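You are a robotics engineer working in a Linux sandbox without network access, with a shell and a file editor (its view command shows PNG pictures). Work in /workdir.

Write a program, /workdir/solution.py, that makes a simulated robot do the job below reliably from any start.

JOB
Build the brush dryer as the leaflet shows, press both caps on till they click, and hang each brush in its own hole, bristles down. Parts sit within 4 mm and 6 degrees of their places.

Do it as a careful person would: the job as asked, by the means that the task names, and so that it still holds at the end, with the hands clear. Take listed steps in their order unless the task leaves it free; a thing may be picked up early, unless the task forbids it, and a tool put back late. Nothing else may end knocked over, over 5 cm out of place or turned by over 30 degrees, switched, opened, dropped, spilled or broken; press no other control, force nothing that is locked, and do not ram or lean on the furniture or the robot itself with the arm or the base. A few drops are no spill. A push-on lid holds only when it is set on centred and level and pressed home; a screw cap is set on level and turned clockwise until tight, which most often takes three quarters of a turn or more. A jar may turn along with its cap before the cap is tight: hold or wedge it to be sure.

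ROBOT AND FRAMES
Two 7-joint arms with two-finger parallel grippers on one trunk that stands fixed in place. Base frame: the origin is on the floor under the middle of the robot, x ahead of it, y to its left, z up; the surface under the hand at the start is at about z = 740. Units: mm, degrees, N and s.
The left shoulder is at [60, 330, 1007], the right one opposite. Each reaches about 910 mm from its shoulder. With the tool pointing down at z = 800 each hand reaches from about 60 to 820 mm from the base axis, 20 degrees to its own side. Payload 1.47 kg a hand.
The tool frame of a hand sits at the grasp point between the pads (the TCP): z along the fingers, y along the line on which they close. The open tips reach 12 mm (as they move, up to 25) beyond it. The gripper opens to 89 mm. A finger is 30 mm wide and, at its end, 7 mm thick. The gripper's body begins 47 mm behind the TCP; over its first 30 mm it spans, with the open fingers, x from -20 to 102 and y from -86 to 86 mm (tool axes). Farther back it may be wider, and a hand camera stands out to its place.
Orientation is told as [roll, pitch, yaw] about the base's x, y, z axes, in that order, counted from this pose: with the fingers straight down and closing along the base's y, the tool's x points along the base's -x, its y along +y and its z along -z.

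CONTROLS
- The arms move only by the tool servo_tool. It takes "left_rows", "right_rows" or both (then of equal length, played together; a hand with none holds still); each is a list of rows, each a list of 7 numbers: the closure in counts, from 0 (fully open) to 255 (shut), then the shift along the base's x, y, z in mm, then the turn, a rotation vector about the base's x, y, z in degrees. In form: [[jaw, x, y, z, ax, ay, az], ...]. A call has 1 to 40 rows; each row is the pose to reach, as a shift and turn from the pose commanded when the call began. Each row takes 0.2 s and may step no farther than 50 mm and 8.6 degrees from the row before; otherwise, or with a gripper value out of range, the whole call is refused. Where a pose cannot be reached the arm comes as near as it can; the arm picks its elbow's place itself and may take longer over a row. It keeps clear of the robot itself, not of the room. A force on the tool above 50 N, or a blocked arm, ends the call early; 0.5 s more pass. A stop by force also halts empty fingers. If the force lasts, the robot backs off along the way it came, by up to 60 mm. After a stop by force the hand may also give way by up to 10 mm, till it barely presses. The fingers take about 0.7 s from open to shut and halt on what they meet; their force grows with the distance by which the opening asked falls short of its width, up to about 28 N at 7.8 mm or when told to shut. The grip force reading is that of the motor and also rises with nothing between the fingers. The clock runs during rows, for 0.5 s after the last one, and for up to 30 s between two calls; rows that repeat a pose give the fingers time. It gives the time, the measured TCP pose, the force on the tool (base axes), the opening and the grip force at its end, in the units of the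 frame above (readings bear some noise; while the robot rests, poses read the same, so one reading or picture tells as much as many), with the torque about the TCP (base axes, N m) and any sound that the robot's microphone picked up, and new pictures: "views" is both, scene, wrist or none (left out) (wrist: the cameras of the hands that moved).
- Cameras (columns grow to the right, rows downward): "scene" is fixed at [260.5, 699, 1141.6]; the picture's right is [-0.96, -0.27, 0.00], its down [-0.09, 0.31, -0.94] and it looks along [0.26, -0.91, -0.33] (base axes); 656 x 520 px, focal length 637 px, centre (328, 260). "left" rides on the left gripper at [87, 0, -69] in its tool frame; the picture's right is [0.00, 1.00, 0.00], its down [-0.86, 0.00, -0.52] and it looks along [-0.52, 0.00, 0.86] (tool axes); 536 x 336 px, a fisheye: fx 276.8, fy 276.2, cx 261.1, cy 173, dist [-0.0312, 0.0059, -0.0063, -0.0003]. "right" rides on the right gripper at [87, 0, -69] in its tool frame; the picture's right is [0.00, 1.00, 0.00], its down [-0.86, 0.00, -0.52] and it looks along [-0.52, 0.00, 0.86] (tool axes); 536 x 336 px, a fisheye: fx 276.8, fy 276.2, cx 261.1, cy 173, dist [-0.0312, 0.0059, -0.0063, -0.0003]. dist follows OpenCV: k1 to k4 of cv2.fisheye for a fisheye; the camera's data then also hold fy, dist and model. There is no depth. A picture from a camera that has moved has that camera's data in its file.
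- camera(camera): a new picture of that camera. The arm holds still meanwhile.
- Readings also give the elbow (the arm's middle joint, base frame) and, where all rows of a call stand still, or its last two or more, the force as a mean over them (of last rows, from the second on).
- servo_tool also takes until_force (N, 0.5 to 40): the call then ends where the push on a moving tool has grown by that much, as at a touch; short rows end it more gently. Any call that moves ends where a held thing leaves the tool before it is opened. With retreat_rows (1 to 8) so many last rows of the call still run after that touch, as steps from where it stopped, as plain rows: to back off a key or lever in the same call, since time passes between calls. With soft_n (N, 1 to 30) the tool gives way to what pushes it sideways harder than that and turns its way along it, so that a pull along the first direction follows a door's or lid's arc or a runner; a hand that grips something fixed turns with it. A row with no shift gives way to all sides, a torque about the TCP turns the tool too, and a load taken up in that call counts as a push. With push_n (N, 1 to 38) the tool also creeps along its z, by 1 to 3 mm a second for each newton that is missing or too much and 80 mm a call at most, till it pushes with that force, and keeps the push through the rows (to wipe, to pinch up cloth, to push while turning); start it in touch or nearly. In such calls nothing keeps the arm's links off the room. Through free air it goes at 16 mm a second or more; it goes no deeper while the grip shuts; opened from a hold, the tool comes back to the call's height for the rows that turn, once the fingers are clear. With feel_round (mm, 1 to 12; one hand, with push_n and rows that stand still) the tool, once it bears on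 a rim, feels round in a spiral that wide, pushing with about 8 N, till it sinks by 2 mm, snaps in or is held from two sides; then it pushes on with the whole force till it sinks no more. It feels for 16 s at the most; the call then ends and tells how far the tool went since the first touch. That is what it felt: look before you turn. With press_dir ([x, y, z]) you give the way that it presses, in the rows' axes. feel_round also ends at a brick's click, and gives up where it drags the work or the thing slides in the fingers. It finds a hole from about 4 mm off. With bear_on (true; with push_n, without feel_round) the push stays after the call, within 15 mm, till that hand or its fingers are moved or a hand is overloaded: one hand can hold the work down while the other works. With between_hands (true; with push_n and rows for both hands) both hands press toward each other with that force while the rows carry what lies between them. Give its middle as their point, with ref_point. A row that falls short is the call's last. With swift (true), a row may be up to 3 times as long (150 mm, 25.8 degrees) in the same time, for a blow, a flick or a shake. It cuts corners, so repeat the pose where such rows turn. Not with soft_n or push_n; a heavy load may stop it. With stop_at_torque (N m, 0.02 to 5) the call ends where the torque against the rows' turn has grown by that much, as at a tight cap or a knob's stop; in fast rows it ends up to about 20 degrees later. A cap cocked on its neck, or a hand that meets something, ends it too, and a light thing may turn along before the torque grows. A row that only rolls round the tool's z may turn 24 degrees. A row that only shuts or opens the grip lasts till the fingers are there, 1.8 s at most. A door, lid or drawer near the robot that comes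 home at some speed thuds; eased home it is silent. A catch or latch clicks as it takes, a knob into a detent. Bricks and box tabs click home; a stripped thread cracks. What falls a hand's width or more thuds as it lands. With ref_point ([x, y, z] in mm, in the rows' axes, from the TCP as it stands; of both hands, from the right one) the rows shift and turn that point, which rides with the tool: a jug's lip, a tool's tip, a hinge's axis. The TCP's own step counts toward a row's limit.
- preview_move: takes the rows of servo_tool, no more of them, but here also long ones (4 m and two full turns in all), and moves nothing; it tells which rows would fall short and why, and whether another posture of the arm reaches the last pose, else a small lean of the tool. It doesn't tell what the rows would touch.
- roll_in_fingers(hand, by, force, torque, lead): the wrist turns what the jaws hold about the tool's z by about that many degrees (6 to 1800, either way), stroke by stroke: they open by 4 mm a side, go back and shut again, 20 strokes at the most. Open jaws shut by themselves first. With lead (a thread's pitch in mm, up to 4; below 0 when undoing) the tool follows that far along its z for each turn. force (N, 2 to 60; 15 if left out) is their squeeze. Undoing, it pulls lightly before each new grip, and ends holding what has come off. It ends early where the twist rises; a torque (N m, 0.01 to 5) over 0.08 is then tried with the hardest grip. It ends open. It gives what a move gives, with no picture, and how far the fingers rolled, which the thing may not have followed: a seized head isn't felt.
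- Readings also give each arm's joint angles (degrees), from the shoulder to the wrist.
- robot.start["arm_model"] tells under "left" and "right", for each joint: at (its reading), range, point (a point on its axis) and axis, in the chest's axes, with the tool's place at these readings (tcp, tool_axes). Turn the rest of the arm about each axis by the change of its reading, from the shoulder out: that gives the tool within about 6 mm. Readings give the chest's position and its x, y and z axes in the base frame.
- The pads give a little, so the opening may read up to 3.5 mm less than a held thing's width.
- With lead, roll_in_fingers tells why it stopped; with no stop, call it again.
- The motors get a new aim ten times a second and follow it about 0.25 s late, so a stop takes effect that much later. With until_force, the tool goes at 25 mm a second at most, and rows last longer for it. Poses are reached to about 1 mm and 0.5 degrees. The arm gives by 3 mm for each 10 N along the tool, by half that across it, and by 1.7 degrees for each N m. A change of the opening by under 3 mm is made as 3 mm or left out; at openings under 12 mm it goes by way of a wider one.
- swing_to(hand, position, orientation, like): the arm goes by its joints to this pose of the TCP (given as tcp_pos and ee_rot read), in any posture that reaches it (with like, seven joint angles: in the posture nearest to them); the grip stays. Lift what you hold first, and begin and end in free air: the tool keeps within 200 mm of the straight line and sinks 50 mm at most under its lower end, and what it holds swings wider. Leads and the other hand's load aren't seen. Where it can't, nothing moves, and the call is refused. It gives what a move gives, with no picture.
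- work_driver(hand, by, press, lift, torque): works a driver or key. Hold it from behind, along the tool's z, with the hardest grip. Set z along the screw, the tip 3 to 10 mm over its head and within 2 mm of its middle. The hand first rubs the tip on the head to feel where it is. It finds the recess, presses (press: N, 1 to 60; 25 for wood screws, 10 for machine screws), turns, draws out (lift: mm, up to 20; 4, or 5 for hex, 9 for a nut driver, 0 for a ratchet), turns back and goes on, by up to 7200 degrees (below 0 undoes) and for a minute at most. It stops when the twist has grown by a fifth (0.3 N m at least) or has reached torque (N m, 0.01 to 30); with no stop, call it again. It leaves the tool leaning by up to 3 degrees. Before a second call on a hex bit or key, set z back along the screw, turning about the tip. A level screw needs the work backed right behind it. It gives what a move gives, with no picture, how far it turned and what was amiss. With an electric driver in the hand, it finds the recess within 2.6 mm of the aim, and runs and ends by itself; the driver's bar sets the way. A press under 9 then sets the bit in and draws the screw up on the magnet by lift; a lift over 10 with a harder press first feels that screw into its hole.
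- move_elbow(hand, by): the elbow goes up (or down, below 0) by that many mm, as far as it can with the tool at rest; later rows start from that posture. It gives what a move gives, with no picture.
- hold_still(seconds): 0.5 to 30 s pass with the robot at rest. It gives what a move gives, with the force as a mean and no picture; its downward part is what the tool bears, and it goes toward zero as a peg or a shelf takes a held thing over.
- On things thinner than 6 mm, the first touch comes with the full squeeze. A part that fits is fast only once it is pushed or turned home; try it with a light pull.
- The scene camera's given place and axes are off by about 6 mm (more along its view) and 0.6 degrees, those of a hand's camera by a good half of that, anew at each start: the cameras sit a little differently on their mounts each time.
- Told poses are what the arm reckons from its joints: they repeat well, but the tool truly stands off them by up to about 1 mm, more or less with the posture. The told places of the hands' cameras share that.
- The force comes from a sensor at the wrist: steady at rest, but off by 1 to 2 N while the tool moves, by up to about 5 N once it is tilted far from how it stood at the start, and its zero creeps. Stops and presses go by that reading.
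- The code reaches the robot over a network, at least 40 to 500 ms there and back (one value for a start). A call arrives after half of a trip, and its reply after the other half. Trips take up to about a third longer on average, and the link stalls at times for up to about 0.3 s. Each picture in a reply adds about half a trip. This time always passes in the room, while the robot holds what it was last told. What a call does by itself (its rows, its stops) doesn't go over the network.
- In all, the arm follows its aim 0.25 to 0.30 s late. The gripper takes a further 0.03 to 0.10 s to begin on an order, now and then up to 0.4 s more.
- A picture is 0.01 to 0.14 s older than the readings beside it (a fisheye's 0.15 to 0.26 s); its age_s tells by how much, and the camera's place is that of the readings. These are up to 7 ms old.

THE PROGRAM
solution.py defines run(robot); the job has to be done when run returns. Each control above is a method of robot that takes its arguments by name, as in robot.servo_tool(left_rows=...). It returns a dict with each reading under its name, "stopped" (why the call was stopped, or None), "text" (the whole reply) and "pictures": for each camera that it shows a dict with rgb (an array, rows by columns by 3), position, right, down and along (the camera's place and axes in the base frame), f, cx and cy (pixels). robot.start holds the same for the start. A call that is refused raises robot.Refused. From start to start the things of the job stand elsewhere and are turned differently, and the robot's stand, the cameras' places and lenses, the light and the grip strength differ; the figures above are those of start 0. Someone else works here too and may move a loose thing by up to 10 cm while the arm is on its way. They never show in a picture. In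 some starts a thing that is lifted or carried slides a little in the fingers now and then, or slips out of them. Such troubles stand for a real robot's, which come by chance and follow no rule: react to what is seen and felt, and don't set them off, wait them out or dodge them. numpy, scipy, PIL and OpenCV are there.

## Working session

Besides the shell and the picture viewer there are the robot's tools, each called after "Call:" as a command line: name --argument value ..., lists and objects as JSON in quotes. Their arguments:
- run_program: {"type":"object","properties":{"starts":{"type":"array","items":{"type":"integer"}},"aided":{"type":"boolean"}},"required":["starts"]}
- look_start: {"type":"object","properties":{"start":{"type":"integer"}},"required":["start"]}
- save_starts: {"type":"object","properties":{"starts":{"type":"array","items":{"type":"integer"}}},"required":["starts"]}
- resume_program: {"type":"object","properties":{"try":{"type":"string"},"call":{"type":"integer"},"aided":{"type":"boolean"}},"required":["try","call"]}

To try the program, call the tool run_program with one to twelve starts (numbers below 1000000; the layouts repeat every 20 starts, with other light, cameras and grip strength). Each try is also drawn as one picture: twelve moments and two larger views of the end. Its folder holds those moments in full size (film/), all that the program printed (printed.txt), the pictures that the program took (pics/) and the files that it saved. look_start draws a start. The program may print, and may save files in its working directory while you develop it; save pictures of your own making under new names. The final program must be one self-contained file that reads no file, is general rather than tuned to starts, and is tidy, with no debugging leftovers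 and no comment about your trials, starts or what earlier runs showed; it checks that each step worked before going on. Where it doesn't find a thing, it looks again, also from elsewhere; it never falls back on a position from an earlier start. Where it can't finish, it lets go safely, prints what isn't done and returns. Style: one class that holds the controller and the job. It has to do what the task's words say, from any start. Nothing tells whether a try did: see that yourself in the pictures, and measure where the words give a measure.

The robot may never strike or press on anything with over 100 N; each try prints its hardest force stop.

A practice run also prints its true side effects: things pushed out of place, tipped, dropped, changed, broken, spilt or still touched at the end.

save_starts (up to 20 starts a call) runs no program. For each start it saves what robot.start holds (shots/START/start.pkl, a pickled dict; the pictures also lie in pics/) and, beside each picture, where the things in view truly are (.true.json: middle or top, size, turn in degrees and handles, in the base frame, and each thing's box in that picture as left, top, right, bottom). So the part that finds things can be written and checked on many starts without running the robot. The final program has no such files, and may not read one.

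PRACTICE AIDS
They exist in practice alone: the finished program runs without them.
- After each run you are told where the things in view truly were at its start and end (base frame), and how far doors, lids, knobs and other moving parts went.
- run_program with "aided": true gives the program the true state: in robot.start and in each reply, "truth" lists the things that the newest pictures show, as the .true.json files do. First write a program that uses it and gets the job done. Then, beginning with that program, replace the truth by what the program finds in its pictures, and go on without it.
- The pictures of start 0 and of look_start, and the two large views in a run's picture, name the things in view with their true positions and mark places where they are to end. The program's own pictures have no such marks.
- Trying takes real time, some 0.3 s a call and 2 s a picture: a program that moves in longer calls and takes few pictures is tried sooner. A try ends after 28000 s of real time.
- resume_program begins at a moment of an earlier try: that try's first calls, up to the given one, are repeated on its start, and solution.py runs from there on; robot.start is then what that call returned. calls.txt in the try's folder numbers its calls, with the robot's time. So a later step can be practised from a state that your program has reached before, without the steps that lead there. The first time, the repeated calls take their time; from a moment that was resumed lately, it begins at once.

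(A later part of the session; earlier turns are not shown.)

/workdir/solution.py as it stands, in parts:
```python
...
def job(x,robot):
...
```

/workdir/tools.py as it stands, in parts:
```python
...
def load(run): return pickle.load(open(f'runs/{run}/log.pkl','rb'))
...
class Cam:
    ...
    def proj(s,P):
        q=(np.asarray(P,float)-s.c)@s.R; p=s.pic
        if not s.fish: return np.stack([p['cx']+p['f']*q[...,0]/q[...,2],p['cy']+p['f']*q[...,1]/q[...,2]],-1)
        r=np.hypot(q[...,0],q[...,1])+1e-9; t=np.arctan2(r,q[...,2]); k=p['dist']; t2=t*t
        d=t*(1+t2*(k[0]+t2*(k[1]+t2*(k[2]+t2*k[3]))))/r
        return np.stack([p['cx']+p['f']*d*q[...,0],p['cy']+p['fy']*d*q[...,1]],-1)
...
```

View /workdir/v/a.png

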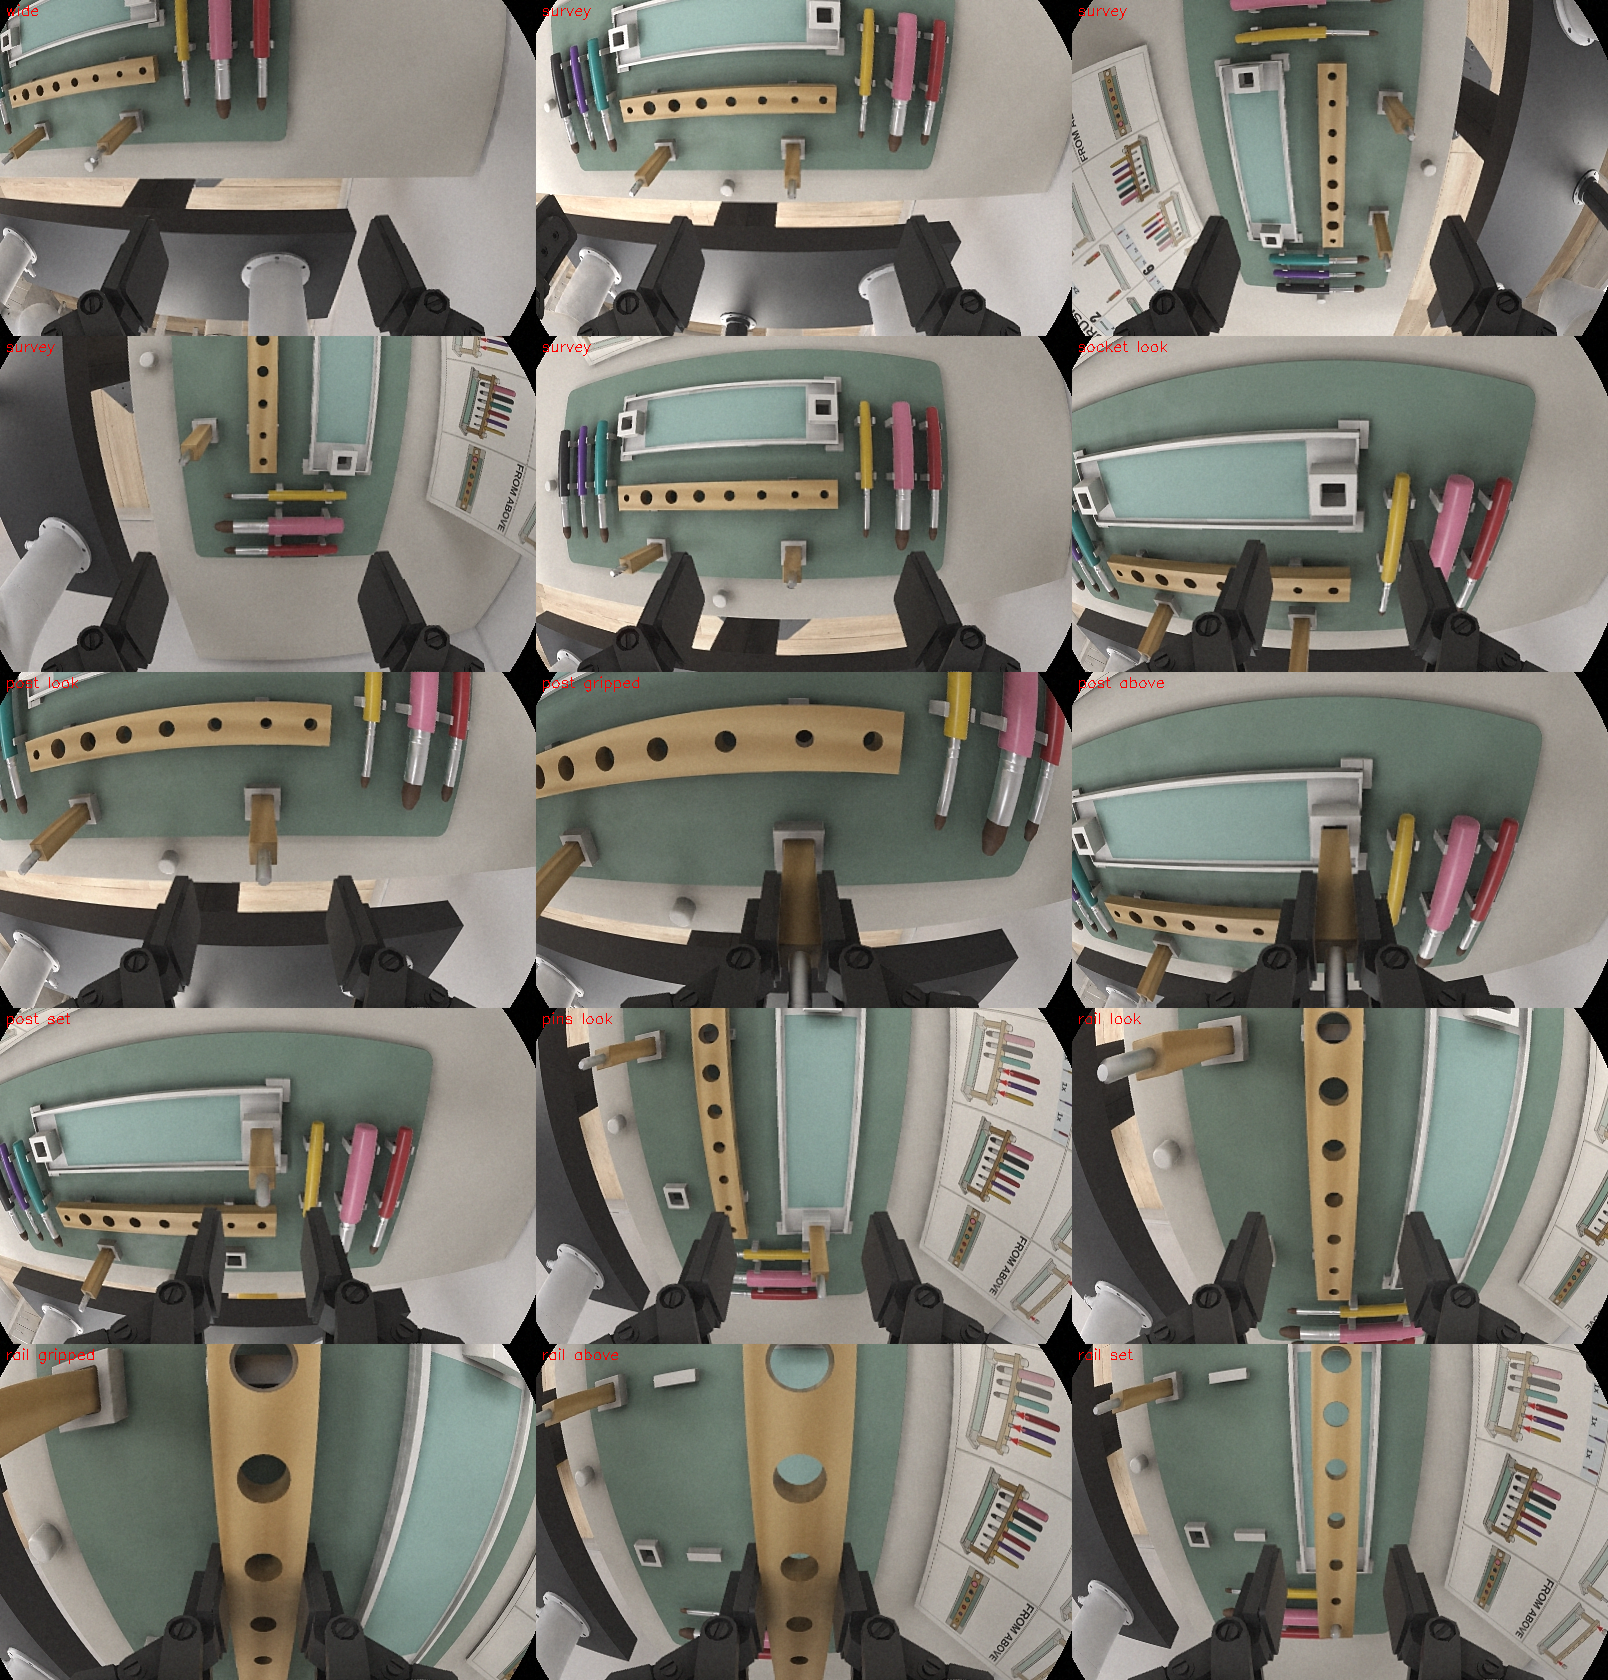

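```bash
cd /workdir && cat > cal1.py <<'E'
from tools import *
from scipy.optimize import least_squares
import sys,time
def V(*a): return np.array(a,float)
def rz(a): a=np.radians(a); return np.array([[np.cos(a),-np.sin(a),0],[np.sin(a),np.cos(a),0],[0,0,1]])
def seg(a,b,n,step=6):
    a,b=V(*a),V(*b); k=int(np.linalg.norm(b-a)/step)+1
    P=np.linspace(a,b,k); return np.hstack([P,np.tile(V(*n),(k,1))])
def ring(c,r,k=16):
    t=np.arange(k)/k*2*np.pi; N=np.c_[np.cos(t),np.sin(t),0*t]; return np.hstack([V(*c)+r*N,N])
def rect(c,a,b,trim,step,sg=1):
    x,y,z=c
    return np.vstack([seg((x+s*a,y-b+trim,z),(x+s*a,y+b-trim,z),(s*sg,0,0),step) for s in(1,-1)]+[seg((x-a+trim,y+s*b,z),(x+a-trim,y+s*b,z),(0,s*sg,0),step) for s in (1,-1)])
BOARD=rect((0,0,748),140,280,20,8)
HOLES=[ring((-38,y,772),d/2) for y,d in zip((118,87.5,52.5,17.5,-17.5,-52.5,-87.5,-118),(8.6,17.5,15.5,13.5,11.5,9.5,7.5,8.6))]
SOCK=[rect((55,y,774),8.4,8.4,3,2) for y in (118,-118)]
RAIL=rect((-38,0,772),15,132,4,8,-1)
def measure(cam,img,P,N,reach):
    u=cam.proj(P); T=np.cross(N,[0,0,1.]); t=cam.proj(P+.1*T)-u; t/=np.linalg.norm(t,axis=1)[:,None]
    n=np.c_[t[:,1],-t[:,0]]; n*=np.sign(((cam.proj(P+.1*N)-u)*n).sum(1))[:,None]
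    s=np.arange(-reach-1,reach+1.01,.25)
    m=(u[:,None]+s[None,:,None]*n[:,None]).astype(np.float32)
    pr=sum(cv2.remap(img,*(m+np.float32(k)*t[:,None].astype(np.float32)).transpose(2,0,1),cv2.INTER_CUBIC,borderValue=np.nan) for k in(-1,0,1))/3
    g=pr[:,4:]-pr[:,:-4]; ss=s[2:-2]
    ok=np.isfinite(g).all(1); g=np.nan_to_num(g)
    i=g[:,1:-1].argmax(1)+1; r=np.arange(len(P)); a,b,c=g[r,i-1],g[r,i],g[r,i+1]
    d=ss[i]+.25*.5*(a-c)/np.minimum(a-2*b+c,-1e-6)
    ok&=(b>=a)&(b>=c)&(b>.04*pr[r,i+2])
    return u+d[:,None]*n,n,ok,b
def red(e): return cv2.GaussianBlur(e['pic']['rgb'][:,:,0].astype(np.float32),(0,0),.7)
def calib(E,b0,model,verbose=False):
    x=np.r_[b0,0,np.zeros(6)]; imgs=[red(e) for e in E]
    def world(x,M): R=rz(x[2]); return M[:,:3]@R.T+[x[0],x[1],0],M[:,3:]@R.T
    for reach,M in ((9,BOARD),(3,BOARD),(2,model),(1.5,model)):
        obs=[]
        for e,im in zip(E,imgs):
            c=Cam(e['pic'],x[3:]); u,n,ok,b=measure(c,im,*world(x,M),reach); obs.append((u[ok],n[ok],M[ok]))
        def res(x): return np.concatenate([((Cam(e['pic'],x[3:]).proj(world(x,M)[0])-u)*n).sum(1) for e,(u,n,M) in zip(E,obs)])
        r=least_squares(res,x,loss='cauchy',f_scale=reach/6); x=r.x
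    per=[]
    for e,(u,n,M) in zip(E,obs):
        def res1(d): return ((Cam(e['pic'],x[3:]).proj(world(x,M)[0]+d)-u)*n).sum(1)
        q=least_squares(res1,np.zeros(3),loss='cauchy',f_scale=.25); per.append((q.x.round(2),round(np.median(np.abs(q.fun)),2)))
    return x,np.median(np.abs(r.fun)),per
if __name__=='__main__':
  for s in (3,4,6,8,10,11,12,14,15,16,18,22):
    L=load(f'012_start{s}'); E=[e for e in L if e['cam']=='right' and e['tag']=='survey']
    b=[t for t in E[0]['truth'] if 'rail' in t['name']][0]['centre']; b=V(b[0]+38,b[1])
    for nm,M in (('board',BOARD),('all',np.vstack([BOARD,RAIL]+HOLES+SOCK))):
        t=time.time(); x,med,per=calib(E,b,M); x[:2]-=b
        print(s,nm,x.round(2),round(med,2),*[f'{p}{m}' for p,m in per] if nm=='all' else '')
E
python3 cal1.py
```

```text
3 board [-0.83  0.01  0.28 -0.39  1.92  5.24 -0.36 -0.08 -0.34] 0.23
3 all [-0.75  0.87  0.14 -0.09  1.38  5.22 -0.45 -0.17 -0.24] 0.28 [ 0.08  0.12 -0.36]0.26 [-0.01  0.4  -0.58]0.24 [-0.17 -0.3   1.03]0.26 [-0.09 -0.19  0.35]0.26
4 board [ 0.62  0.26 -0.06  1.36 -0.89 -1.25 -0.33 -0.15  0.25] 0.17
4 all [ 0.44  0.32 -0.03  1.32 -1.04 -1.1  -0.35 -0.14  0.23] 0.23 [ 0.16 -0.13 -0.37]0.22 [ 0.11  0.13 -0.11]0.2 [-0.02  0.23  0.07]0.16 [-0.25 -0.07  0.05]0.24
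6 board [ 0.87 -0.19 -0.14  1.23  2.38 -7.79 -0.23 -0.29  0.31] 0.2
6 all [ 0.72  0.04 -0.14  1.93  1.2  -7.74 -0.36 -0.38  0.29] 0.21 [-0.02  0.28 -0.78]0.16 [-0.17  0.23 -0.08]0.23 [-0.11 -0.15  0.17]0.14 [-0.03 -0.12  0.27]0.15
8 board [ 1.51  0.61 -0.25 -0.24 -0.97 10.31 -0.07  0.39  0.2 ] 0.16
8 all [ 1.44  0.84 -0.24  0.36 -1.3  10.46 -0.1   0.32  0.15] 0.32 [ 0.16  0.11 -0.02]0.39 [ 0.03  0.28 -0.27]0.35 [ 0.   -0.29 -0.1 ]0.23 [-0.02 -0.09  0.18]0.29
10 board [-0.65  0.98 -0.14  1.78 -1.83 -4.08 -0.36  0.3   0.1 ] 0.21
10 all [-0.67  1.44 -0.21  2.73 -1.85 -3.63 -0.33  0.16  0.14] 0.2 [ 0.47 -0.42  0.58]0.21 [ 0.03  0.37 -0.06]0.18 [-0.1  -0.1  -0.38]0.17 [-0.09 -0.05  0.03]0.14
11 board [ 0.75 -1.89  0.01  0.37  1.97 -0.29 -0.2  -0.21  0.08] 0.16
11 all [ 0.52 -1.51  0.11  0.37  1.61 -0.08 -0.25 -0.19  0.  ] 0.17 [-0.02 -0.01  0.06]0.16 [ 0.05  0.14 -0.37]0.15 [0.01 0.03 0.05]0.15 [ 0.03 -0.03  0.22]0.2
12 board [ 0.61 -0.62 -0.34  3.13 -0.34  7.3  -0.18 -0.29  0.33] 0.15
12 all [ 0.59 -0.39 -0.34  4.15 -0.28  7.58 -0.15 -0.43  0.3 ] 0.25 [0.46 0.12 0.84]0.31 [-0.1   0.25  0.05]0.21 [-0.05 -0.49 -0.24]0.18 [ 0.13  0.02 -0.25]0.23
14 board [ 1.56  0.38 -0.89 -3.5   1.9   0.47 -0.26  0.15  0.41] 0.26
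14 all [ 1.5   0.7  -0.85 -1.28  1.32  0.98 -0.32 -0.11  0.35] 0.38 [-0.4   0.04  0.11]0.34 [-0.12  0.17 -0.28]0.48 [-0.14  0.03  0.52]0.43 [ 0.37 -0.04 -0.08]0.3
15 board [ 1.14  0.82 -0.24 -1.74 -0.08  0.3  -0.23  0.36  0.42] 0.19
15 all [ 0.98  0.85 -0.12 -1.23 -0.07  0.7  -0.22  0.35  0.32] 0.18 [ 0.3  -0.04  0.03]0.14 [ 0.01  0.15 -0.3 ]0.18 [ 0.01 -0.04 -0.16]0.15 [-0.22  0.02 -0.02]0.15
16 board [ 0.64 -1.28 -0.56  0.95 -0.01 -9.31 -0.04  0.34  0.33] 0.17
16 all [ 0.67 -1.19 -0.57  1.46  0.26 -8.88  0.01  0.27  0.36] 0.2 [ 0.45  0.22 -0.13]0.17 [-0.09  0.26 -0.4 ]0.19 [-0.02 -0.35 -0.11]0.13 [-0.15 -0.08  0.06]0.15
18 board [-0.06 -0.27  0.07 -0.11  3.53 -4.54 -0.26  0.11 -0.23] 0.16
18 all [-0.49 -0.08  0.15 -0.41  3.15 -4.37 -0.31  0.16 -0.28] 0.21 [-0.32 -0.02 -0.42]0.22 [ 0.04 -0.03  0.05]0.19 [-0.03  0.16  0.29]0.15 [0.06 0.01 0.16]0.2
22 board [-1.23  0.93  0.25  1.53  3.08  0.34 -0.04  0.33  0.37] 0.19
22 all [-1.47  1.09  0.33  1.96  2.9   0.58 -0.06  0.31  0.27] 0.31 [-0.03  0.74 -0.91]0.32 [ 0.02 -0.36 -0.12]0.3 [ 0.09 -0.13 -0.03]0.23 [-0.15 -0.08  0.16]0.26
```

```bash
cd /workdir && cat > cal2.py <<'E'
from cal1 import *
def cam(e,c):
    p=dict(e['pic']); 
    if len(c)>6: p['f']=p['f']*(1+c[6]/100); p['fy']=p['fy']*(1+c[6]/100)
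    if len(c)>7: p['cx']=p['cx']+c[7]; p['cy']=p['cy']+c[8]
    if len(c)>9: p['dist']=[p['dist'][0]+c[9]/100,*p['dist'][1:]]
    return Cam(p,c[:6])
def calib(E,b0,model,npar):
    x=np.r_[b0,0,np.zeros(npar)]; imgs=[red(e) for e in E]
    def world(x,M): R=rz(x[2]); return M[:,:3]@R.T+[x[0],x[1],0],M[:,3:]@R.T
    for reach,M in ((12,BOARD),(4,BOARD),(2,model),(1.5,model)):
        obs=[]
        for e,im in zip(E,imgs):
            c=cam(e,x[3:]); u,n,ok,b=measure(c,im,*world(x,M),reach); obs.append((u[ok],n[ok],M[ok]))
        def res(x): return np.concatenate([((cam(e,x[3:]).proj(world(x,M)[0])-u)*n).sum(1) for e,(u,n,M) in zip(E,obs)]+[x[9:]*.01])
        r=least_squares(res,x,loss='cauchy',f_scale=reach/6); x=r.x
    per=[]
    for e,(u,n,M) in zip(E,obs):
        def res1(d): return ((cam(e,x[3:]).proj(world(x,M)[0]+d)-u)*n).sum(1)
        q=least_squares(res1,np.zeros(3),loss='cauchy',f_scale=.25); per.append((q.x.round(1),round(np.median(np.abs(q.fun)),2)))
    return x,np.median(np.abs(r.fun)),per,obs
if __name__=='__main__':
  np.set_printoptions(linewidth=200,suppress=True)
  for s in (3,6,8,12,14,16,22):
    L=load(f'012_start{s}'); E=[e for e in L if e['cam']=='right' and e['tag'] in('survey','wide','start')]
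    b=[t for t in E[1]['truth'] if 'rail' in t['name']][0]['centre']; b=V(b[0]+38,b[1])
    for npar in (6,7,9,10):
        x,med,per,_=calib(E,b,np.vstack([BOARD,RAIL]+HOLES+SOCK),npar); x[:2]-=b
        print(s,npar,x.round(2),round(med,2),*[f'{p}{m}' for p,m in per] if npar==10 else '')
E
python3 cal2.py; python3 -c "
import pickle
for s in range(4):
    st=pickle.load(open(f'/workdir/shots/{s}/start.pkl','rb'))
    for c in ('left','right'): print({k:v for k,v in st['pictures'][c].items() if k in('f','fy','cx','cy','dist')})"
```

```text
3 6 [-0.8   0.89  0.16 -0.3   0.87  5.16 -0.55 -0.13 -0.25] 0.3
3 7 [-0.8   0.89  0.15 -0.31  0.88  4.9  -0.55 -0.13 -0.24  0.06] 0.3
3 9 [-0.82  0.88  0.16 -0.26  0.83  4.85 -0.44 -0.19 -0.24  0.09 -0.25 -0.54] 0.31
3 10 [-0.82  0.89  0.15 -0.38  0.63  4.01 -0.52 -0.21 -0.24  0.36 -0.41 -0.36 -0.19] 0.32 [-2.7 -0.7  2.3]0.42 [ 0.6 -0.3  0.9]0.31 [ 0.1  0.1 -0.3]0.27 [ 0.   0.5 -0.5]0.26 [-0.1 -0.3  1.2]0.26 [-0.2 -0.2  0.2]0.29
6 6 [ 0.4   0.15  0.09  2.15  1.13 -7.92 -0.36 -0.36  0.06] 0.2
6 7 [ 0.4   0.14  0.08  2.15  1.08 -7.56 -0.37 -0.36  0.06 -0.07] 0.2
6 9 [ 0.39  0.13  0.08  2.12  1.18 -7.64 -0.43 -0.31  0.07 -0.06  0.24  0.36] 0.2
6 10 [  0.39   0.13   0.08   2.23   0.8  -10.06  -0.5   -0.38   0.07   0.69  -0.05   0.34  -0.4 ] 0.19 [ 0.  -0.1  0.1]0.12 [-0.  -1.   0.6]0.16 [ 0.1  0.4 -0.5]0.18 [-0.1  0.2  0.1]0.25 [-0.2 -0.   0.1]0.15 [-0.  -0.3  0.3]0.17
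8 6 [ 0.81  0.97  0.19  0.32 -1.35 10.48 -0.1   0.47 -0.26] 0.36
8 7 [ 0.83  0.95  0.19  0.35 -1.36  9.66 -0.1   0.46 -0.26  0.19] 0.36
8 9 [ 0.81  0.94  0.19  0.34 -1.34  9.71 -0.12  0.4  -0.26  0.17 -0.29  0.11] 0.36
8 10 [ 0.82  0.92  0.19  0.43 -1.21 10.3  -0.09  0.46 -0.26 -0.01  0.04  0.08  0.12] 0.36 [-0.7 -0.4  0.7]0.41 [ 0.2 -0.8  0.6]0.36 [ 0.2  0.5 -0. ]0.44 [-0.   0.4 -0.1]0.33 [ 0.  -0.1 -0.2]0.25 [-0.  -0.8  0.1]0.26
12 6 [ 0.41 -0.44 -0.21  4.4  -0.35  7.52 -0.15 -0.42  0.15] 0.27
12 7 [ 0.41 -0.45 -0.21  4.4  -0.3   6.61 -0.15 -0.42  0.17  0.23] 0.27
12 9 [ 0.36 -0.44 -0.19  4.23 -0.23  6.46 -0.29 -0.28  0.16  0.26  0.53  0.67] 0.27
12 10 [ 0.37 -0.44 -0.19  4.27 -0.22  6.52 -0.28 -0.27  0.16  0.24  0.59  0.64  0.02] 0.27 [-1.2 -1.   1.5]0.31 [-0.  -0.7  0. ]0.2 [0.5 0.3 0.8]0.31 [-0.1  0.3  0.2]0.21 [-0.  -0.2 -0.2]0.17 [ 0.1 -0.1 -0.1]0.22
14 6 [ 0.4   1.1  -0.17 -1.48  1.35  1.13 -0.34  0.09 -0.29] 0.46
14 7 [ 0.3   1.09 -0.1  -1.73  1.6  -0.88 -0.31  0.15 -0.32  0.44] 0.46
14 9 [ 0.21  1.18 -0.   -1.63  1.44 -0.72  0.02  0.02 -0.38  0.41 -0.58 -1.59] 0.45
14 10 [ 0.17  1.2   0.02 -1.77  0.95 -3.5  -0.08 -0.18 -0.42  1.28 -1.7  -1.59 -0.51] 0.45 [ 0.1  1.  -0.8]0.33 [ 1.3 -0.6  0.6]0.43 [-0.4  0.5  0.5]0.39 [ 0.1  0.3 -0.1]0.53 [-0.1  0.   0.4]0.34 [ 0.1 -1.1 -0.1]0.35
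16 6 [ 0.13 -1.09 -0.21  1.3  -0.28 -9.06 -0.11  0.38  0.05] 0.23
16 7 [ 0.12 -1.09 -0.2   1.3  -0.27 -9.47 -0.11  0.38  0.05  0.08] 0.23
16 9 [ 0.17 -1.12 -0.23  1.37 -0.27 -9.29  0.16  0.28  0.08  0.07 -0.39 -1.17] 0.23
16 10 [ 0.18 -1.11 -0.23  1.36 -0.26 -9.16  0.16  0.28  0.08  0.03 -0.36 -1.16  0.02] 0.23 [-0.6 -0.4  0.8]0.28 [ 0.5 -1.2  1.1]0.19 [0.5 0.4 0.1]0.16 [-0.   0.4 -0.2]0.17 [-0.1 -0.2 -0.1]0.15 [-0.2 -0.3  0.1]0.16
22 6 [-1.46  0.96  0.29  1.85  2.63  0.6  -0.12  0.32  0.33] 0.33
22 7 [-1.47  0.96  0.3   1.88  2.66  0.62 -0.12  0.32  0.33 -0.  ] 0.33
22 9 [-1.46  0.98  0.29  1.84  2.61  0.72 -0.09  0.36  0.33 -0.02  0.21 -0.16] 0.33
22 10 [-1.46  0.99  0.29  1.86  2.66  0.78 -0.08  0.35  0.34 -0.05  0.18 -0.19  0.02] 0.33 [-2.3 -0.6  2.2]0.43 [ 0.2 -0.4  0.7]0.38 [-0.1  0.6 -1.1]0.33 [ 0.  -0.  -0.1]0.31 [ 0.2 -0.2  0. ]0.24 [-0.2 -0.   0. ]0.27
{'f': 276.8, 'cx': 261.1, 'cy': 173.0, 'fy': 276.2, 'dist': array([-0.0312,  0.0059, -0.0063, -0.0003])}
{'f': 276.8, 'cx': 261.1, 'cy': 173.0, 'fy': 276.2, 'dist': array([-0.0312,  0.0059, -0.0063, -0.0003])}
{'f': 276.8, 'cx': 261.1, 'cy': 173.0, 'fy': 276.2, 'dist': array([-0.0312,  0.0059, -0.0063, -0.0003])}
{'f': 276.8, 'cx': 261.1, 'cy': 173.0, 'fy': 276.2, 'dist': array([-0.0312,  0.0059, -0.0063, -0.0003])}
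{'f': 276.8, 'cx': 261.1, 'cy': 173.0, 'fy': 276.2, 'dist': array([-0.0312,  0.0059, -0.0063, -0.0003])}
{'f': 276.8, 'cx': 261.1, 'cy': 173.0, 'fy': 276.2, 'dist': array([-0.0312,  0.0059, -0.0063, -0.0003])}
{'f': 276.8, 'cx': 261.1, 'cy': 173.0, 'fy': 276.2, 'dist': array([-0.0312,  0.0059, -0.0063, -0.0003])}
{'f': 276.8, 'cx': 261.1, 'cy': 173.0, 'fy': 276.2, 'dist': array([-0.0312,  0.0059, -0.0063, -0.0003])}
```

```bash
cd /workdir && cat > cal3.py <<'E'
from cal1 import *
def red(e,g): return cv2.GaussianBlur((e['pic']['rgb'][:,:,0].astype(np.float32)/255)**g,(0,0),.7)
def calib(E,b0,model,g,bias):
    x=np.r_[b0,0,np.zeros(7)]; imgs=[red(e,g) for e in E]
    def world(x,M): R=rz(x[2]); return M[:,:3]@R.T+[x[0],x[1],0],M[:,3:6]@R.T
    for reach,M in ((12,model[model[:,6]==0]),(4,model[model[:,6]==0]),(2,model),(2,model)):
        obs=[]
        for e,im in zip(E,imgs):
            c=Cam(e['pic'],x[3:9]); u,n,ok,b=measure(c,im,*world(x,M),reach); obs.append((u[ok],n[ok],M[ok]))
        def res(x): return np.concatenate([((u-Cam(e['pic'],x[3:9]).proj(world(x,M)[0]))*n).sum(1)-x[9]*bias*(reach<3) for e,(u,n,M) in zip(E,obs)])
        r=least_squares(res,x,loss='cauchy',f_scale=reach/6); x=r.x
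    k=np.concatenate([M[:,6] for u,n,M in obs])
    return x,np.median(np.abs(r.fun)),[np.median(r.fun[k==i]).round(2) for i in range(4)]
if __name__=='__main__':
  np.set_printoptions(linewidth=200,suppress=True)
  M=np.vstack([np.c_[m,np.full(len(m),i)] for i,m in enumerate((BOARD,RAIL,np.vstack(HOLES),np.vstack(SOCK)))])
  for s in (3,6,8,11,12,14,16,22):
    L=load(f'012_start{s}'); E=[e for e in L if e['cam']=='right' and e['tag'] in('survey','wide')]
    b=[t for t in E[1]['truth'] if 'rail' in t['name']][0]['centre']; b=V(b[0]+38,b[1])
    for g,bias in ((1,0),(1,1),(2.2,0),(2.2,1)):
        x,med,per=calib(E,b,M,g,bias); x[:2]-=b
        print(s,g,bias,x.round(2),round(med,2),*per)
E
python3 cal3.py
```

```text
3 1 0 [-0.84  0.87  0.19 -0.38  1.14  5.27 -0.49 -0.11 -0.28  0.  ] 0.31 -0.1 -0.35 -0.35 -0.28
3 1 1 [-0.88  0.74  0.15 -0.39  1.32  5.95 -0.42 -0.12 -0.24 -0.34] 0.18 0.02 0.05 -0.04 0.04
3 2.2 0 [-0.9   0.86  0.15 -0.45  1.26  5.6  -0.45 -0.11 -0.25  0.  ] 0.2 -0.08 -0.03 0.1 0.04
3 2.2 1 [-0.9   0.87  0.15 -0.45  1.24  5.58 -0.46 -0.11 -0.25  0.02] 0.2 -0.09 -0.04 0.08 0.03
6 1 0 [ 0.46  0.09  0.02  2.1   1.38 -7.86 -0.33 -0.37  0.13  0.  ] 0.22 -0.01 -0.16 -0.09 -0.03
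6 1 1 [ 0.48  0.05  0.    2.13  1.44 -7.69 -0.31 -0.38  0.14 -0.11] 0.2 0.03 -0.04 0.0 0.08
6 2.2 0 [ 0.5   0.06 -0.01  2.17  1.61 -7.75 -0.29 -0.38  0.15  0.  ] 0.22 0.04 -0.0 0.14 0.1
6 2.2 1 [ 0.49  0.08 -0.    2.15  1.59 -7.85 -0.3  -0.38  0.15  0.07] 0.21 -0.01 -0.07 0.07 0.04
8 1 0 [ 0.88  1.    0.13  0.26 -1.38 10.48 -0.11  0.45 -0.19  0.  ] 0.38 -0.06 -0.44 -0.51 -0.36
8 1 1 [ 0.85  0.79  0.08  0.67 -1.18 11.4  -0.04  0.37 -0.13 -0.42] 0.2 0.09 0.07 -0.1 0.01
8 2.2 0 [ 0.82  0.9   0.1   0.65 -1.2  10.97 -0.06  0.38 -0.14  0.  ] 0.17 -0.02 -0.02 0.04 0.02
8 2.2 1 [ 0.82  0.9   0.1   0.66 -1.21 10.95 -0.06  0.38 -0.14  0.01] 0.17 -0.02 -0.03 0.04 0.01
11 1 0 [ 0.54 -1.52  0.1   0.44  1.58 -0.08 -0.26 -0.2   0.02  0.  ] 0.17 -0.06 -0.16 -0.1 -0.12
11 1 1 [ 0.56 -1.56  0.09  0.55  1.69  0.14 -0.23 -0.23  0.03 -0.12] 0.14 -0.02 -0.03 0.02 -0.0
11 2.2 0 [ 0.55 -1.57  0.09  0.54  1.73  0.09 -0.22 -0.22  0.03  0.  ] 0.18 -0.03 0.01 0.16 0.06
11 2.2 1 [ 0.55 -1.54  0.09  0.47  1.66 -0.04 -0.24 -0.21  0.03  0.08] 0.16 -0.05 -0.07 0.09 -0.02
12 1 0 [ 0.46 -0.41 -0.25  4.18 -0.29  7.53 -0.15 -0.4   0.21  0.  ] 0.25 -0.04 -0.26 -0.29 -0.27
12 1 1 [ 0.56 -0.48 -0.33  4.63  0.13  8.11 -0.05 -0.51  0.27 -0.26] 0.19 0.06 0.03 -0.04 -0.04
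12 2.2 0 [ 0.51 -0.42 -0.3   4.5   0.05  7.83 -0.08 -0.48  0.25  0.  ] 0.19 0.0 -0.01 0.12 0.02
12 2.2 1 [ 0.49 -0.41 -0.29  4.46  0.03  7.75 -0.09 -0.47  0.24  0.04] 0.18 -0.01 -0.06 0.08 -0.03
14 1 0 [-0.33  1.37  0.37 -2.71  1.67  0.89 -0.27  0.44 -0.69  0.  ] 0.48 0.01 -0.32 -0.49 -0.45
14 1 1 [-0.71  1.48  0.6  -2.01  1.45  1.73 -0.25  0.39 -0.85 -0.37] 0.36 0.13 0.07 -0.1 0.01
14 2.2 0 [-0.72  1.58  0.62 -2.35  1.39  1.35 -0.28  0.45 -0.85  0.  ] 0.36 0.04 0.01 0.04 0.02
14 2.2 1 [-0.74  1.6   0.62 -2.37  1.34  1.29 -0.29  0.46 -0.85  0.04] 0.35 0.02 -0.02 -0.0 -0.03
16 1 0 [ 0.11 -1.08 -0.19  1.13  0.28 -9.03  0.    0.41  0.03  0.  ] 0.23 -0.11 -0.21 -0.14 -0.13
16 1 1 [ 0.09 -1.15 -0.19  1.27  0.37 -8.61  0.03  0.38  0.03 -0.17] 0.19 -0.02 -0.03 0.02 0.03
16 2.2 0 [ 0.08 -1.11 -0.19  1.19  0.5  -8.76  0.04  0.4   0.03  0.  ] 0.2 -0.07 -0.03 0.1 0.06
16 2.2 1 [ 0.08 -1.1  -0.18  1.16  0.47 -8.82  0.04  0.4   0.03  0.03] 0.2 -0.08 -0.05 0.08 0.03
22 1 0 [-1.44  1.13  0.29  1.77  2.71  0.61 -0.1   0.32  0.32  0.  ] 0.33 -0.09 -0.3 -0.45 -0.35
22 1 1 [-1.52  0.97  0.22  2.08  2.74  1.54 -0.08  0.26  0.4  -0.38] 0.18 0.05 0.09 -0.09 0.03
22 2.2 0 [-1.55  1.1   0.24  1.94  2.69  1.1  -0.1   0.29  0.39  0.  ] 0.18 -0.04 0.01 0.05 0.04
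22 2.2 1 [-1.56  1.09  0.24  1.94  2.69  1.09 -0.1   0.29  0.39  0.01] 0.18 -0.05 0.0 0.03 0.01
```

```bash
cd /workdir
cat > p_head.py <<'E'
"""Builds the brush dryer (posts, rail, caps) and hangs the six brushes in it.

Lengths are in mm, angles in degrees. A pose is a pair (point, rotation matrix).
"""
from types import SimpleNamespace

import cv2
import numpy as np
from scipy.optimize import least_squares
from scipy.spatial.transform import Rotation

UP = np.array([0.0, 0.0, 1.0])
FINGERS_DOWN = np.diag([-1.0, 1.0, -1.0])
SIDE = {"left": 1, "right": -1}
FULL_GAP = 88.8


def vec(*values):
    return np.array(values, float)


def norm(v):
    return np.linalg.norm(v, axis=-1)


def unit(v):
    return v / (norm(v)[..., None] + 1e-12)


def turn(axis, degrees):
    """Rotation matrix about an axis given as a vector or as 'x', 'y' or 'z'."""
    axis = np.eye(3)["xyz".index(axis)] if isinstance(axis, str) else axis
    return cv2.Rodrigues(np.radians(degrees) * unit(axis))[0]


def turn_vector(rotation):
    return Rotation.from_matrix(rotation).as_rotvec(degrees=True)


def aim(heading, tilt=0.0):
    """Tool axes with the camera toward `heading`; tilt 0 points down, 90 is level, camera on top."""
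    return turn("z", 180 + heading) @ turn("y", tilt) @ FINGERS_DOWN


def wrap(degrees, period=360.0):
    return (degrees + period / 2) % period - period / 2


E
cat > p_motion.py <<'E'
class BrushDryer:
    """Controller and job."""

    class Trouble(Exception):
        """A step did not go as planned."""

    def __init__(self, robot):
        self.robot = robot
        self.reading = dict(robot.start)
        self.jaw = {hand: 0 for hand in SIDE}
        self.goal = {hand: self.pose(hand) for hand in SIDE}
        self.setup()

    # ------------------------------------------------------------------ kinematics

    def forward(self, hand, joints):
        """Tool pose, and each joint's point and axis, at these joint angles."""
        model = self.robot.start["arm_model"][hand]
        axes = unit(np.array(model["axis"], float))
        rotation, shift = np.eye(3), vec(*self.robot.start["chest position"])
        points, directions = [], []
        for point, axis, angle in zip(np.array(model["point"], float), axes, joints - np.array(model["at"])):
            points.append(rotation @ point + shift)
            directions.append(rotation @ axis)
            step = turn(axis, angle)
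            shift = shift + rotation @ (point - step @ point)
            rotation = rotation @ step
        return (rotation @ vec(*model["tcp"]) + shift, rotation @ np.array(model["tool_axes"]).T,
                np.array(points), np.array(directions))

    def posture(self, hand, point, axes):
        """Joint angles for a pose with the elbow up, or None if the arm cannot take it."""
        limits = np.array(self.robot.start["arm_model"][hand]["range"], float)
        low, high = limits[:, 0] + 4, limits[:, 1] - 4
        side = SIDE[hand]
        wrist = point - 247 * axes[:, 2]
        swing = np.degrees(np.arctan2(330 - side * wrist[1], wrist[0] - 60))
        heading = np.degrees(np.arctan2(axes[0, 1], -axes[1, 1]))
        level = axes[2, 2] > -0.4
        joints = vec(swing, 15, 0, 125, -120, 55, 130) if level else \
            vec(swing, 15, 0, 110, 0, 55, np.clip(wrap(heading + side * swing) * side, low[6], high[6]))
        for count in range(60):
            reached, reached_axes, points, directions = self.forward(hand, joints)
            error = np.r_[point - reached, 300 * np.radians(turn_vector(axes @ reached_axes.T))]
            jacobian = np.vstack([np.cross(directions, reached - points).T, 300 * directions.T])
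            inverse = jacobian.T @ np.linalg.inv(jacobian @ jacobian.T + 200 * np.eye(6))
            wish = np.maximum(low + 20 - joints, 0) - np.maximum(joints - high + 20, 0)
            wish[[0, 2]] += 0.25 * vec(swing - joints[0], -joints[2])
            change = np.degrees(inverse @ error) + (np.eye(7) - inverse @ jacobian) @ wish * 0.5 * (count < 45)
            joints = np.clip(joints + change * min(1.0, 12 / (np.abs(change).max() + 1e-9)), low, high)
        return joints if norm(error) < 1 and joints[3] > 25 else None

    # ------------------------------------------------------------------ motion

    def call(self, control, **arguments):
        try:
            reply = getattr(self.robot, control)(**arguments)
        except self.robot.Refused as refusal:
            raise self.Trouble(f"{control} was refused: {refusal}") from None
        self.reading.update(reply)
        return reply

    def pose(self, hand):
        angles = Rotation.from_euler("xyz", self.reading[hand + "_ee_rot"], degrees=True)
        return vec(*self.reading[hand + "_tcp_pos"]), angles.as_matrix() @ FINGERS_DOWN

    def gap(self, hand):
        return self.reading[hand + "_finger_gap"]

    def play(self, hand, path, **options):
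        """Follows a list of poses, one to a row. Tells whether a touch that was asked for ended it."""
        for first in range(0, len(path), 40):
            origin, axes = self.goal[hand]
            part = path[first:first + 40]
            rows = [[self.jaw[hand], *map(float, point - origin), *map(float, turn_vector(turned @ axes.T))]
                    for point, turned in part]
            stopped = self.call("servo_tool", **{hand + "_rows": rows}, **options)["stopped"]
            point, turned = self.pose(hand)
            end, end_axes = part[-1]
            if stopped and "as much as was asked" in stopped:
                way = unit(end - origin)
                self.goal[hand] = origin + way * ((point - origin) @ way), end_axes
                return True
            arrived = norm(point - end) < 4 and norm(turn_vector(turned @ end_axes.T)) < 2.5
            yields = "push_n" in options or "soft_n" in options
            self.goal[hand] = part[-1] if arrived and not (stopped or yields) else (point, turned)
            if stopped or not (arrived or yields):
                raise self.Trouble(f"the {hand} hand did not arrive ({stopped or 'out of reach or held back'})")
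        return False

    def move(self, hand, point=None, axes=None, step=40.0, gap=None, hold=0, **options):
        """Straight move, `step` mm to a row, then `hold` rows at rest."""
        origin, start = self.goal[hand]
        shift = np.zeros(3) if point is None else point - origin
        twist = np.zeros(3) if axes is None else turn_vector(axes @ start.T)
        if gap is not None:
            self.jaw[hand] = int(np.clip(255 * (1 - gap / FULL_GAP), 0, 255))
        count = int(np.ceil(max(norm(shift) / step, norm(twist) / 8, 1)))
        path = [(origin + shift * part, turn(twist, norm(twist) * part) @ start)
                for part in np.arange(1, count + 1) / count]
        return self.play(hand, path + path[-1:] * hold, **options)

    def shift(self, hand, by, **options):
        return self.move(hand, self.goal[hand][0] + by, **options)

    def travel(self, hand, point, axes, gap=None):
        """Straight move through free air in which the tool turns the way that the joints allow."""
        target = self.posture(hand, point, axes)
        if target is None:
            raise self.Trouble(f"the {hand} hand cannot reach {point.round()}")
        if gap is not None:
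            self.jaw[hand] = int(np.clip(255 * (1 - gap / FULL_GAP), 0, 255))
        origin = self.goal[hand][0]
        joints = vec(*self.reading[hand + "_joint angles"])

        def between(part):
            turned = self.forward(hand, joints + (target - joints) * part)[1]
            return origin + (point - origin) * part, turned

        parts = np.linspace(0, 1, 41)
        fine = [between(part) for part in parts]
        effort = np.cumsum([0] + [max(norm(b[0] - a[0]) / 42, norm(turn_vector(b[1] @ a[1].T)) / 7.5, 1e-6)
                                  for a, b in zip(fine, fine[1:])])
        count = int(np.ceil(effort[-1]))
        inner = np.interp(np.arange(1, count) / count * effort[-1], effort, parts)
        self.play(hand, [between(part) for part in inner] + [(point, axes)])

    def park(self, hand, by_rows=True):
        """Takes the hand out of the way and sets its elbow upright again."""
        point, axes = vec(330, 330 * SIDE[hand], 1020), aim(0)
        if by_rows:
            self.travel(hand, point, axes)
        joints = self.posture(hand, point, axes)
        if np.abs(joints - self.reading[hand + "_joint angles"]).max() > 8:
            self.call("swing_to", hand=hand, position=point.tolist(), orientation=[0.0, 0.0, 180.0],
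                      like=joints.tolist())
            reached = self.pose(hand)
            self.goal[hand] = (point, axes) if norm(reached[0] - point) < 3 else reached

E
cat > t1.py <<'E'
import pickle,numpy as np,time
exec(open('p_head.py').read()+open('p_motion.py').read()+"    def setup(self): pass\n")
class R: start=pickle.load(open('shots/0/start.pkl','rb'))
b=BrushDryer(R)
np.set_printoptions(linewidth=200,suppress=True)
print(R.start['arm_model']['left']['range'])
for h in SIDE:
    for az in (-170,-120,-60,0,60,120,170):
        t=time.time(); q=b.posture(h,vec(500,100*SIDE[h],900),aim(az)); print(h,az,None if q is None else q.round(),round(time.time()-t,3))
    print(b.posture(h,vec(500,100*SIDE[h],900),aim(5,90)))
E
python3 t1.py
```

```text
[[-175.0, 175.0], [-116.0, 118.0], [-175.0, 175.0], [-3.0, 181.0], [-175.0, 175.0], [-95.0, 178.0], [-175.0, 175.0]]
left -170 [  28.    9.    0.  117.   -0.   54. -142.] 0.029
left -120 [ 28.   9.   0. 117.  -0.  54. -92.] 0.017
left -60 [ 28.   9.   0. 117.  -0.  54. -32.] 0.018
left 0 [ 28.   9.  -0. 117.  -0.  54.  28.] 0.018
left 60 [ 28.   9.  -0. 117.  -0.  54.  88.] 0.018
left 120 [ 28.   9.   0. 117.  -0.  54. 148.] 0.018
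left 170 [  24.    9.    3.  117.   -1.   54. -162.] 0.018
[  48.1718152    14.68272807    2.18114206  147.86412598 -123.57986117   80.59488591  165.21124123]
right -170 [  24.    9.    3.  117.   -1.   54. -162.] 0.019
right -120 [ 28.   9.  -0. 117.  -0.  54. 148.] 0.019
right -60 [ 28.   9.  -0. 117.  -0.  54.  88.] 0.019
right 0 [ 28.   9.   0. 117.  -0.  54.  28.] 0.02
right 60 [ 28.   9.   0. 117.  -0.  54. -32.] 0.02
right 120 [ 28.   9.  -0. 117.  -0.  54. -92.] 0.02
right 170 [  28.    9.   -0.  117.   -0.   54. -142.] 0.02
[  41.41522399   11.37357947    3.44339054  153.06870839 -139.23690199   78.52549477  169.37659924]
```

```bash
cd /workdir && cat > d_base.py <<'E'
import pickle, traceback
np.set_printoptions(linewidth=200,suppress=True,precision=2)
class Dev(BrushDryer):
    def setup(s):
        s.log=[]; s.f=open('full.txt','w')
        if hasattr(BrushDryer,'setup'): super().setup()
    def dbg(s,*a): print(*a,file=s.f,flush=True)
    def say(s,*a): print(*a); s.dbg(*a)
    def call(s,c,**k):
        r=super().call(c,**k)
        ex=[l for l in r.get('text','').split('\n') if l and not l.startswith(('time','left_','right_','chest','left joints','right joints')) and 'as much as was asked' not in l]
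        if ex and c!='camera': s.dbg('     >>',r.get('time'),' | '.join(ex)[:300])
        return r
    def show(s,h,tag='',out=None):
        l=s.reading; m,Rm=s.pose(h)
        (out or s.dbg)(tag,'t',l['time'],l[h+'_tcp_pos'],'err',(m-s.goal[h][0]).round(1),'F',l[h+'_contact_force'],'T',l[h+'_wrist_torque'],'gap',l[h+'_finger_gap'])
    def pic(s,h,tag=''):
        r=s.robot.camera(camera=h)
        s.log.append(dict(tag=tag,cam=h,pic=r['pictures'][h],read={k:v for k,v in s.reading.items() if k not in('pictures','arm_model','truth')},truth=r.get('truth')))
        return r
    def near(s,r,name,p):
        c=[t for t in r.get('truth',[]) if name in t['name']]
        return min(c,key=lambda t:norm(vec(*t['centre'])-p)) if c else None
    def go(s):
        try: s.job()
        except Exception: s.say(traceback.format_exc()[-600:])
        finally: pickle.dump(s.log,open('log.pkl','wb'))
def run(robot): Exp(robot).go()
BR={'pink':('right',-207,769,87.5,5),'black':('left',251,768,52.5,10),'teal':('left',167,767,17.5,10),'red':('right',-249,766,-17.5,0),'purple':('left',209,765,-52.5,5),'yellow':('right',-165,764,-87.5,0)}
E
cat > e1.py <<'E'
class Exp(Dev):
    def tol(s,h,tag,p,R,depth,offs,name,f=4,yaws=()):
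        for o,a in [(o,0) for o in offs]+[((0,0),a) for a in yaws]:
            s.move(h,p+vec(*o,0),turn('z',a)@R,step=10); m=s.pose(h)[0]
            s.shift(h,-UP*depth,step=2.5,until_force=f); e=s.pose(h)[0]
            r=s.pic('scene'); t=s.near(r,name,e); ft=s.near(r,'foot',e)
            s.say(tag,o,a,'at',(m-p)[:2].round(1),'->',(e-p).round(1),'F',s.reading[h+'_contact_force'],t['centre'],t['tilt'],ft['centre'][:2])
            g=s.goal[h][0].copy(); g[2]=p[2]; s.move(h,g,step=5)
        s.move(h,p,R,step=5)
    def job(s):
        T=s.robot.start['truth']; bx,by,_=[t for t in T if 'board' in t['name']][0]['centre']; bx+=.4; fx=bx+55; D=aim(0)
        caps=sorted([vec(*t['centre']) for t in T if 'cap' in t['name']],key=lambda c:-c[1])
        for h in SIDE: s.park(h,False)
        O=[(1.5,0),(0,-1.5),(-2.5,0),(0,2.5),(3.5,0)]
        for h,sg in SIDE.items():
            p=vec(bx-104,by+85*sg,822)
            s.travel(h,p+UP*80,D,gap=40); s.move(h,p,step=20); s.move(h,gap=0,hold=3); s.shift(h,UP*45,step=15)
            q=vec(fx,by+118*sg,852); s.move(h,q+UP*15); s.move(h,q,step=5)
            if sg>0: s.tol(h,'post',q,D,30,O,'square post')
            s.shift(h,-UP*30,step=2,until_force=6); s.show(h,'ins')
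            s.move(h,gap=36,hold=2); s.shift(h,UP*80); s.park(h)
        h='right'; R=aim(90); p=vec(bx-38,by,778)
        s.travel(h,p+UP*130,R,gap=46); s.move(h,p,step=20); s.move(h,gap=0,hold=3); s.shift(h,UP*125,step=25)
        s.move(h,vec(fx,by,903)); q=vec(fx,by,882); s.move(h,q,step=5)
        s.tol(h,'rail',q,R,32,O[:4],'brush rail',yaws=(.7,1.3))
        s.shift(h,-UP*32,step=2,until_force=8); s.show(h,'ins',s.say)
        s.move(h,gap=46,hold=2); s.shift(h,UP*80); s.park(h)
        for (h,sg),c in zip(SIDE.items(),caps):
            p=c+UP*20.5; s.travel(h,p+UP*150,D,gap=36); s.move(h,p,step=20); s.move(h,gap=0,hold=3); s.shift(h,UP*140,step=25)
            q=vec(fx,by+118*sg,897); s.move(h,q+UP*15); s.move(h,q,step=5)
            if sg>0: s.tol(h,'cap',q,D,22,O,'post cap')
            s.shift(h,-UP*22,step=2,until_force=5); s.show(h,'ins',s.say)
            s.move(h,gap=30,hold=2); s.shift(h,UP*25); s.move(h,gap=0,hold=2); s.shift(h,-UP*20,step=2,until_force=4); s.show(h,'on cap',s.say)
            for f in (12,20,27,33,38):
                s.move(h,hold=7,push_n=f); s.show(h,'pushed',s.say)
                if 'snap' in s.reading['text']: s.say('snap',f); break
            s.move(h,vec(fx,by+118*sg,950),D); s.park(h)
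        for n,(h,y,z,hy,az) in BR.items():
            if n not in('pink','yellow'): continue
            roll={'teal':-15,'yellow':15}.get(n,0); R=turn('x',roll)@D; p=vec(bx+11,by+y,z)-16*R[:,2]
            s.travel(h,p-R[:,2]*200,R,gap=34); s.move(h,p,step=20); s.move(h,gap=0,hold=3)
            s.shift(h,UP*20,step=10); s.move(h,vec(p[0]-40,p[1]-roll*3,1000))
            R=aim(az,90); hole=vec(fx,by+hy,852)
            s.travel(h,hole+vec(-70,0,170),R); q=hole+UP*(122 if n=='pink' else 108)-16*R[:,2]; s.move(h,q+UP*15); s.move(h,q,step=5)
            s.tol(h,n,q,R,q[2]-888,O+[(-5,0)],n,f=3)
            s.move(h,vec(q[0],q[1],888),step=3,until_force=3); s.show(h,'ins',s.say)
            s.move(h,gap=s.gap(h)+7,hold=2); s.shift(h,-R[:,2]*40,step=10); s.shift(h,vec(-20,0,130)); s.park(h)
E
cat > mk.sh <<'E'
#!/bin/bash
cd /workdir; cat "$@" > solution.py && python3 -c "import solution"
E
chmod +x mk.sh; ./mk.sh p_head.py p_motion.py d_base.py e1.py
```

```text
(no output)
```

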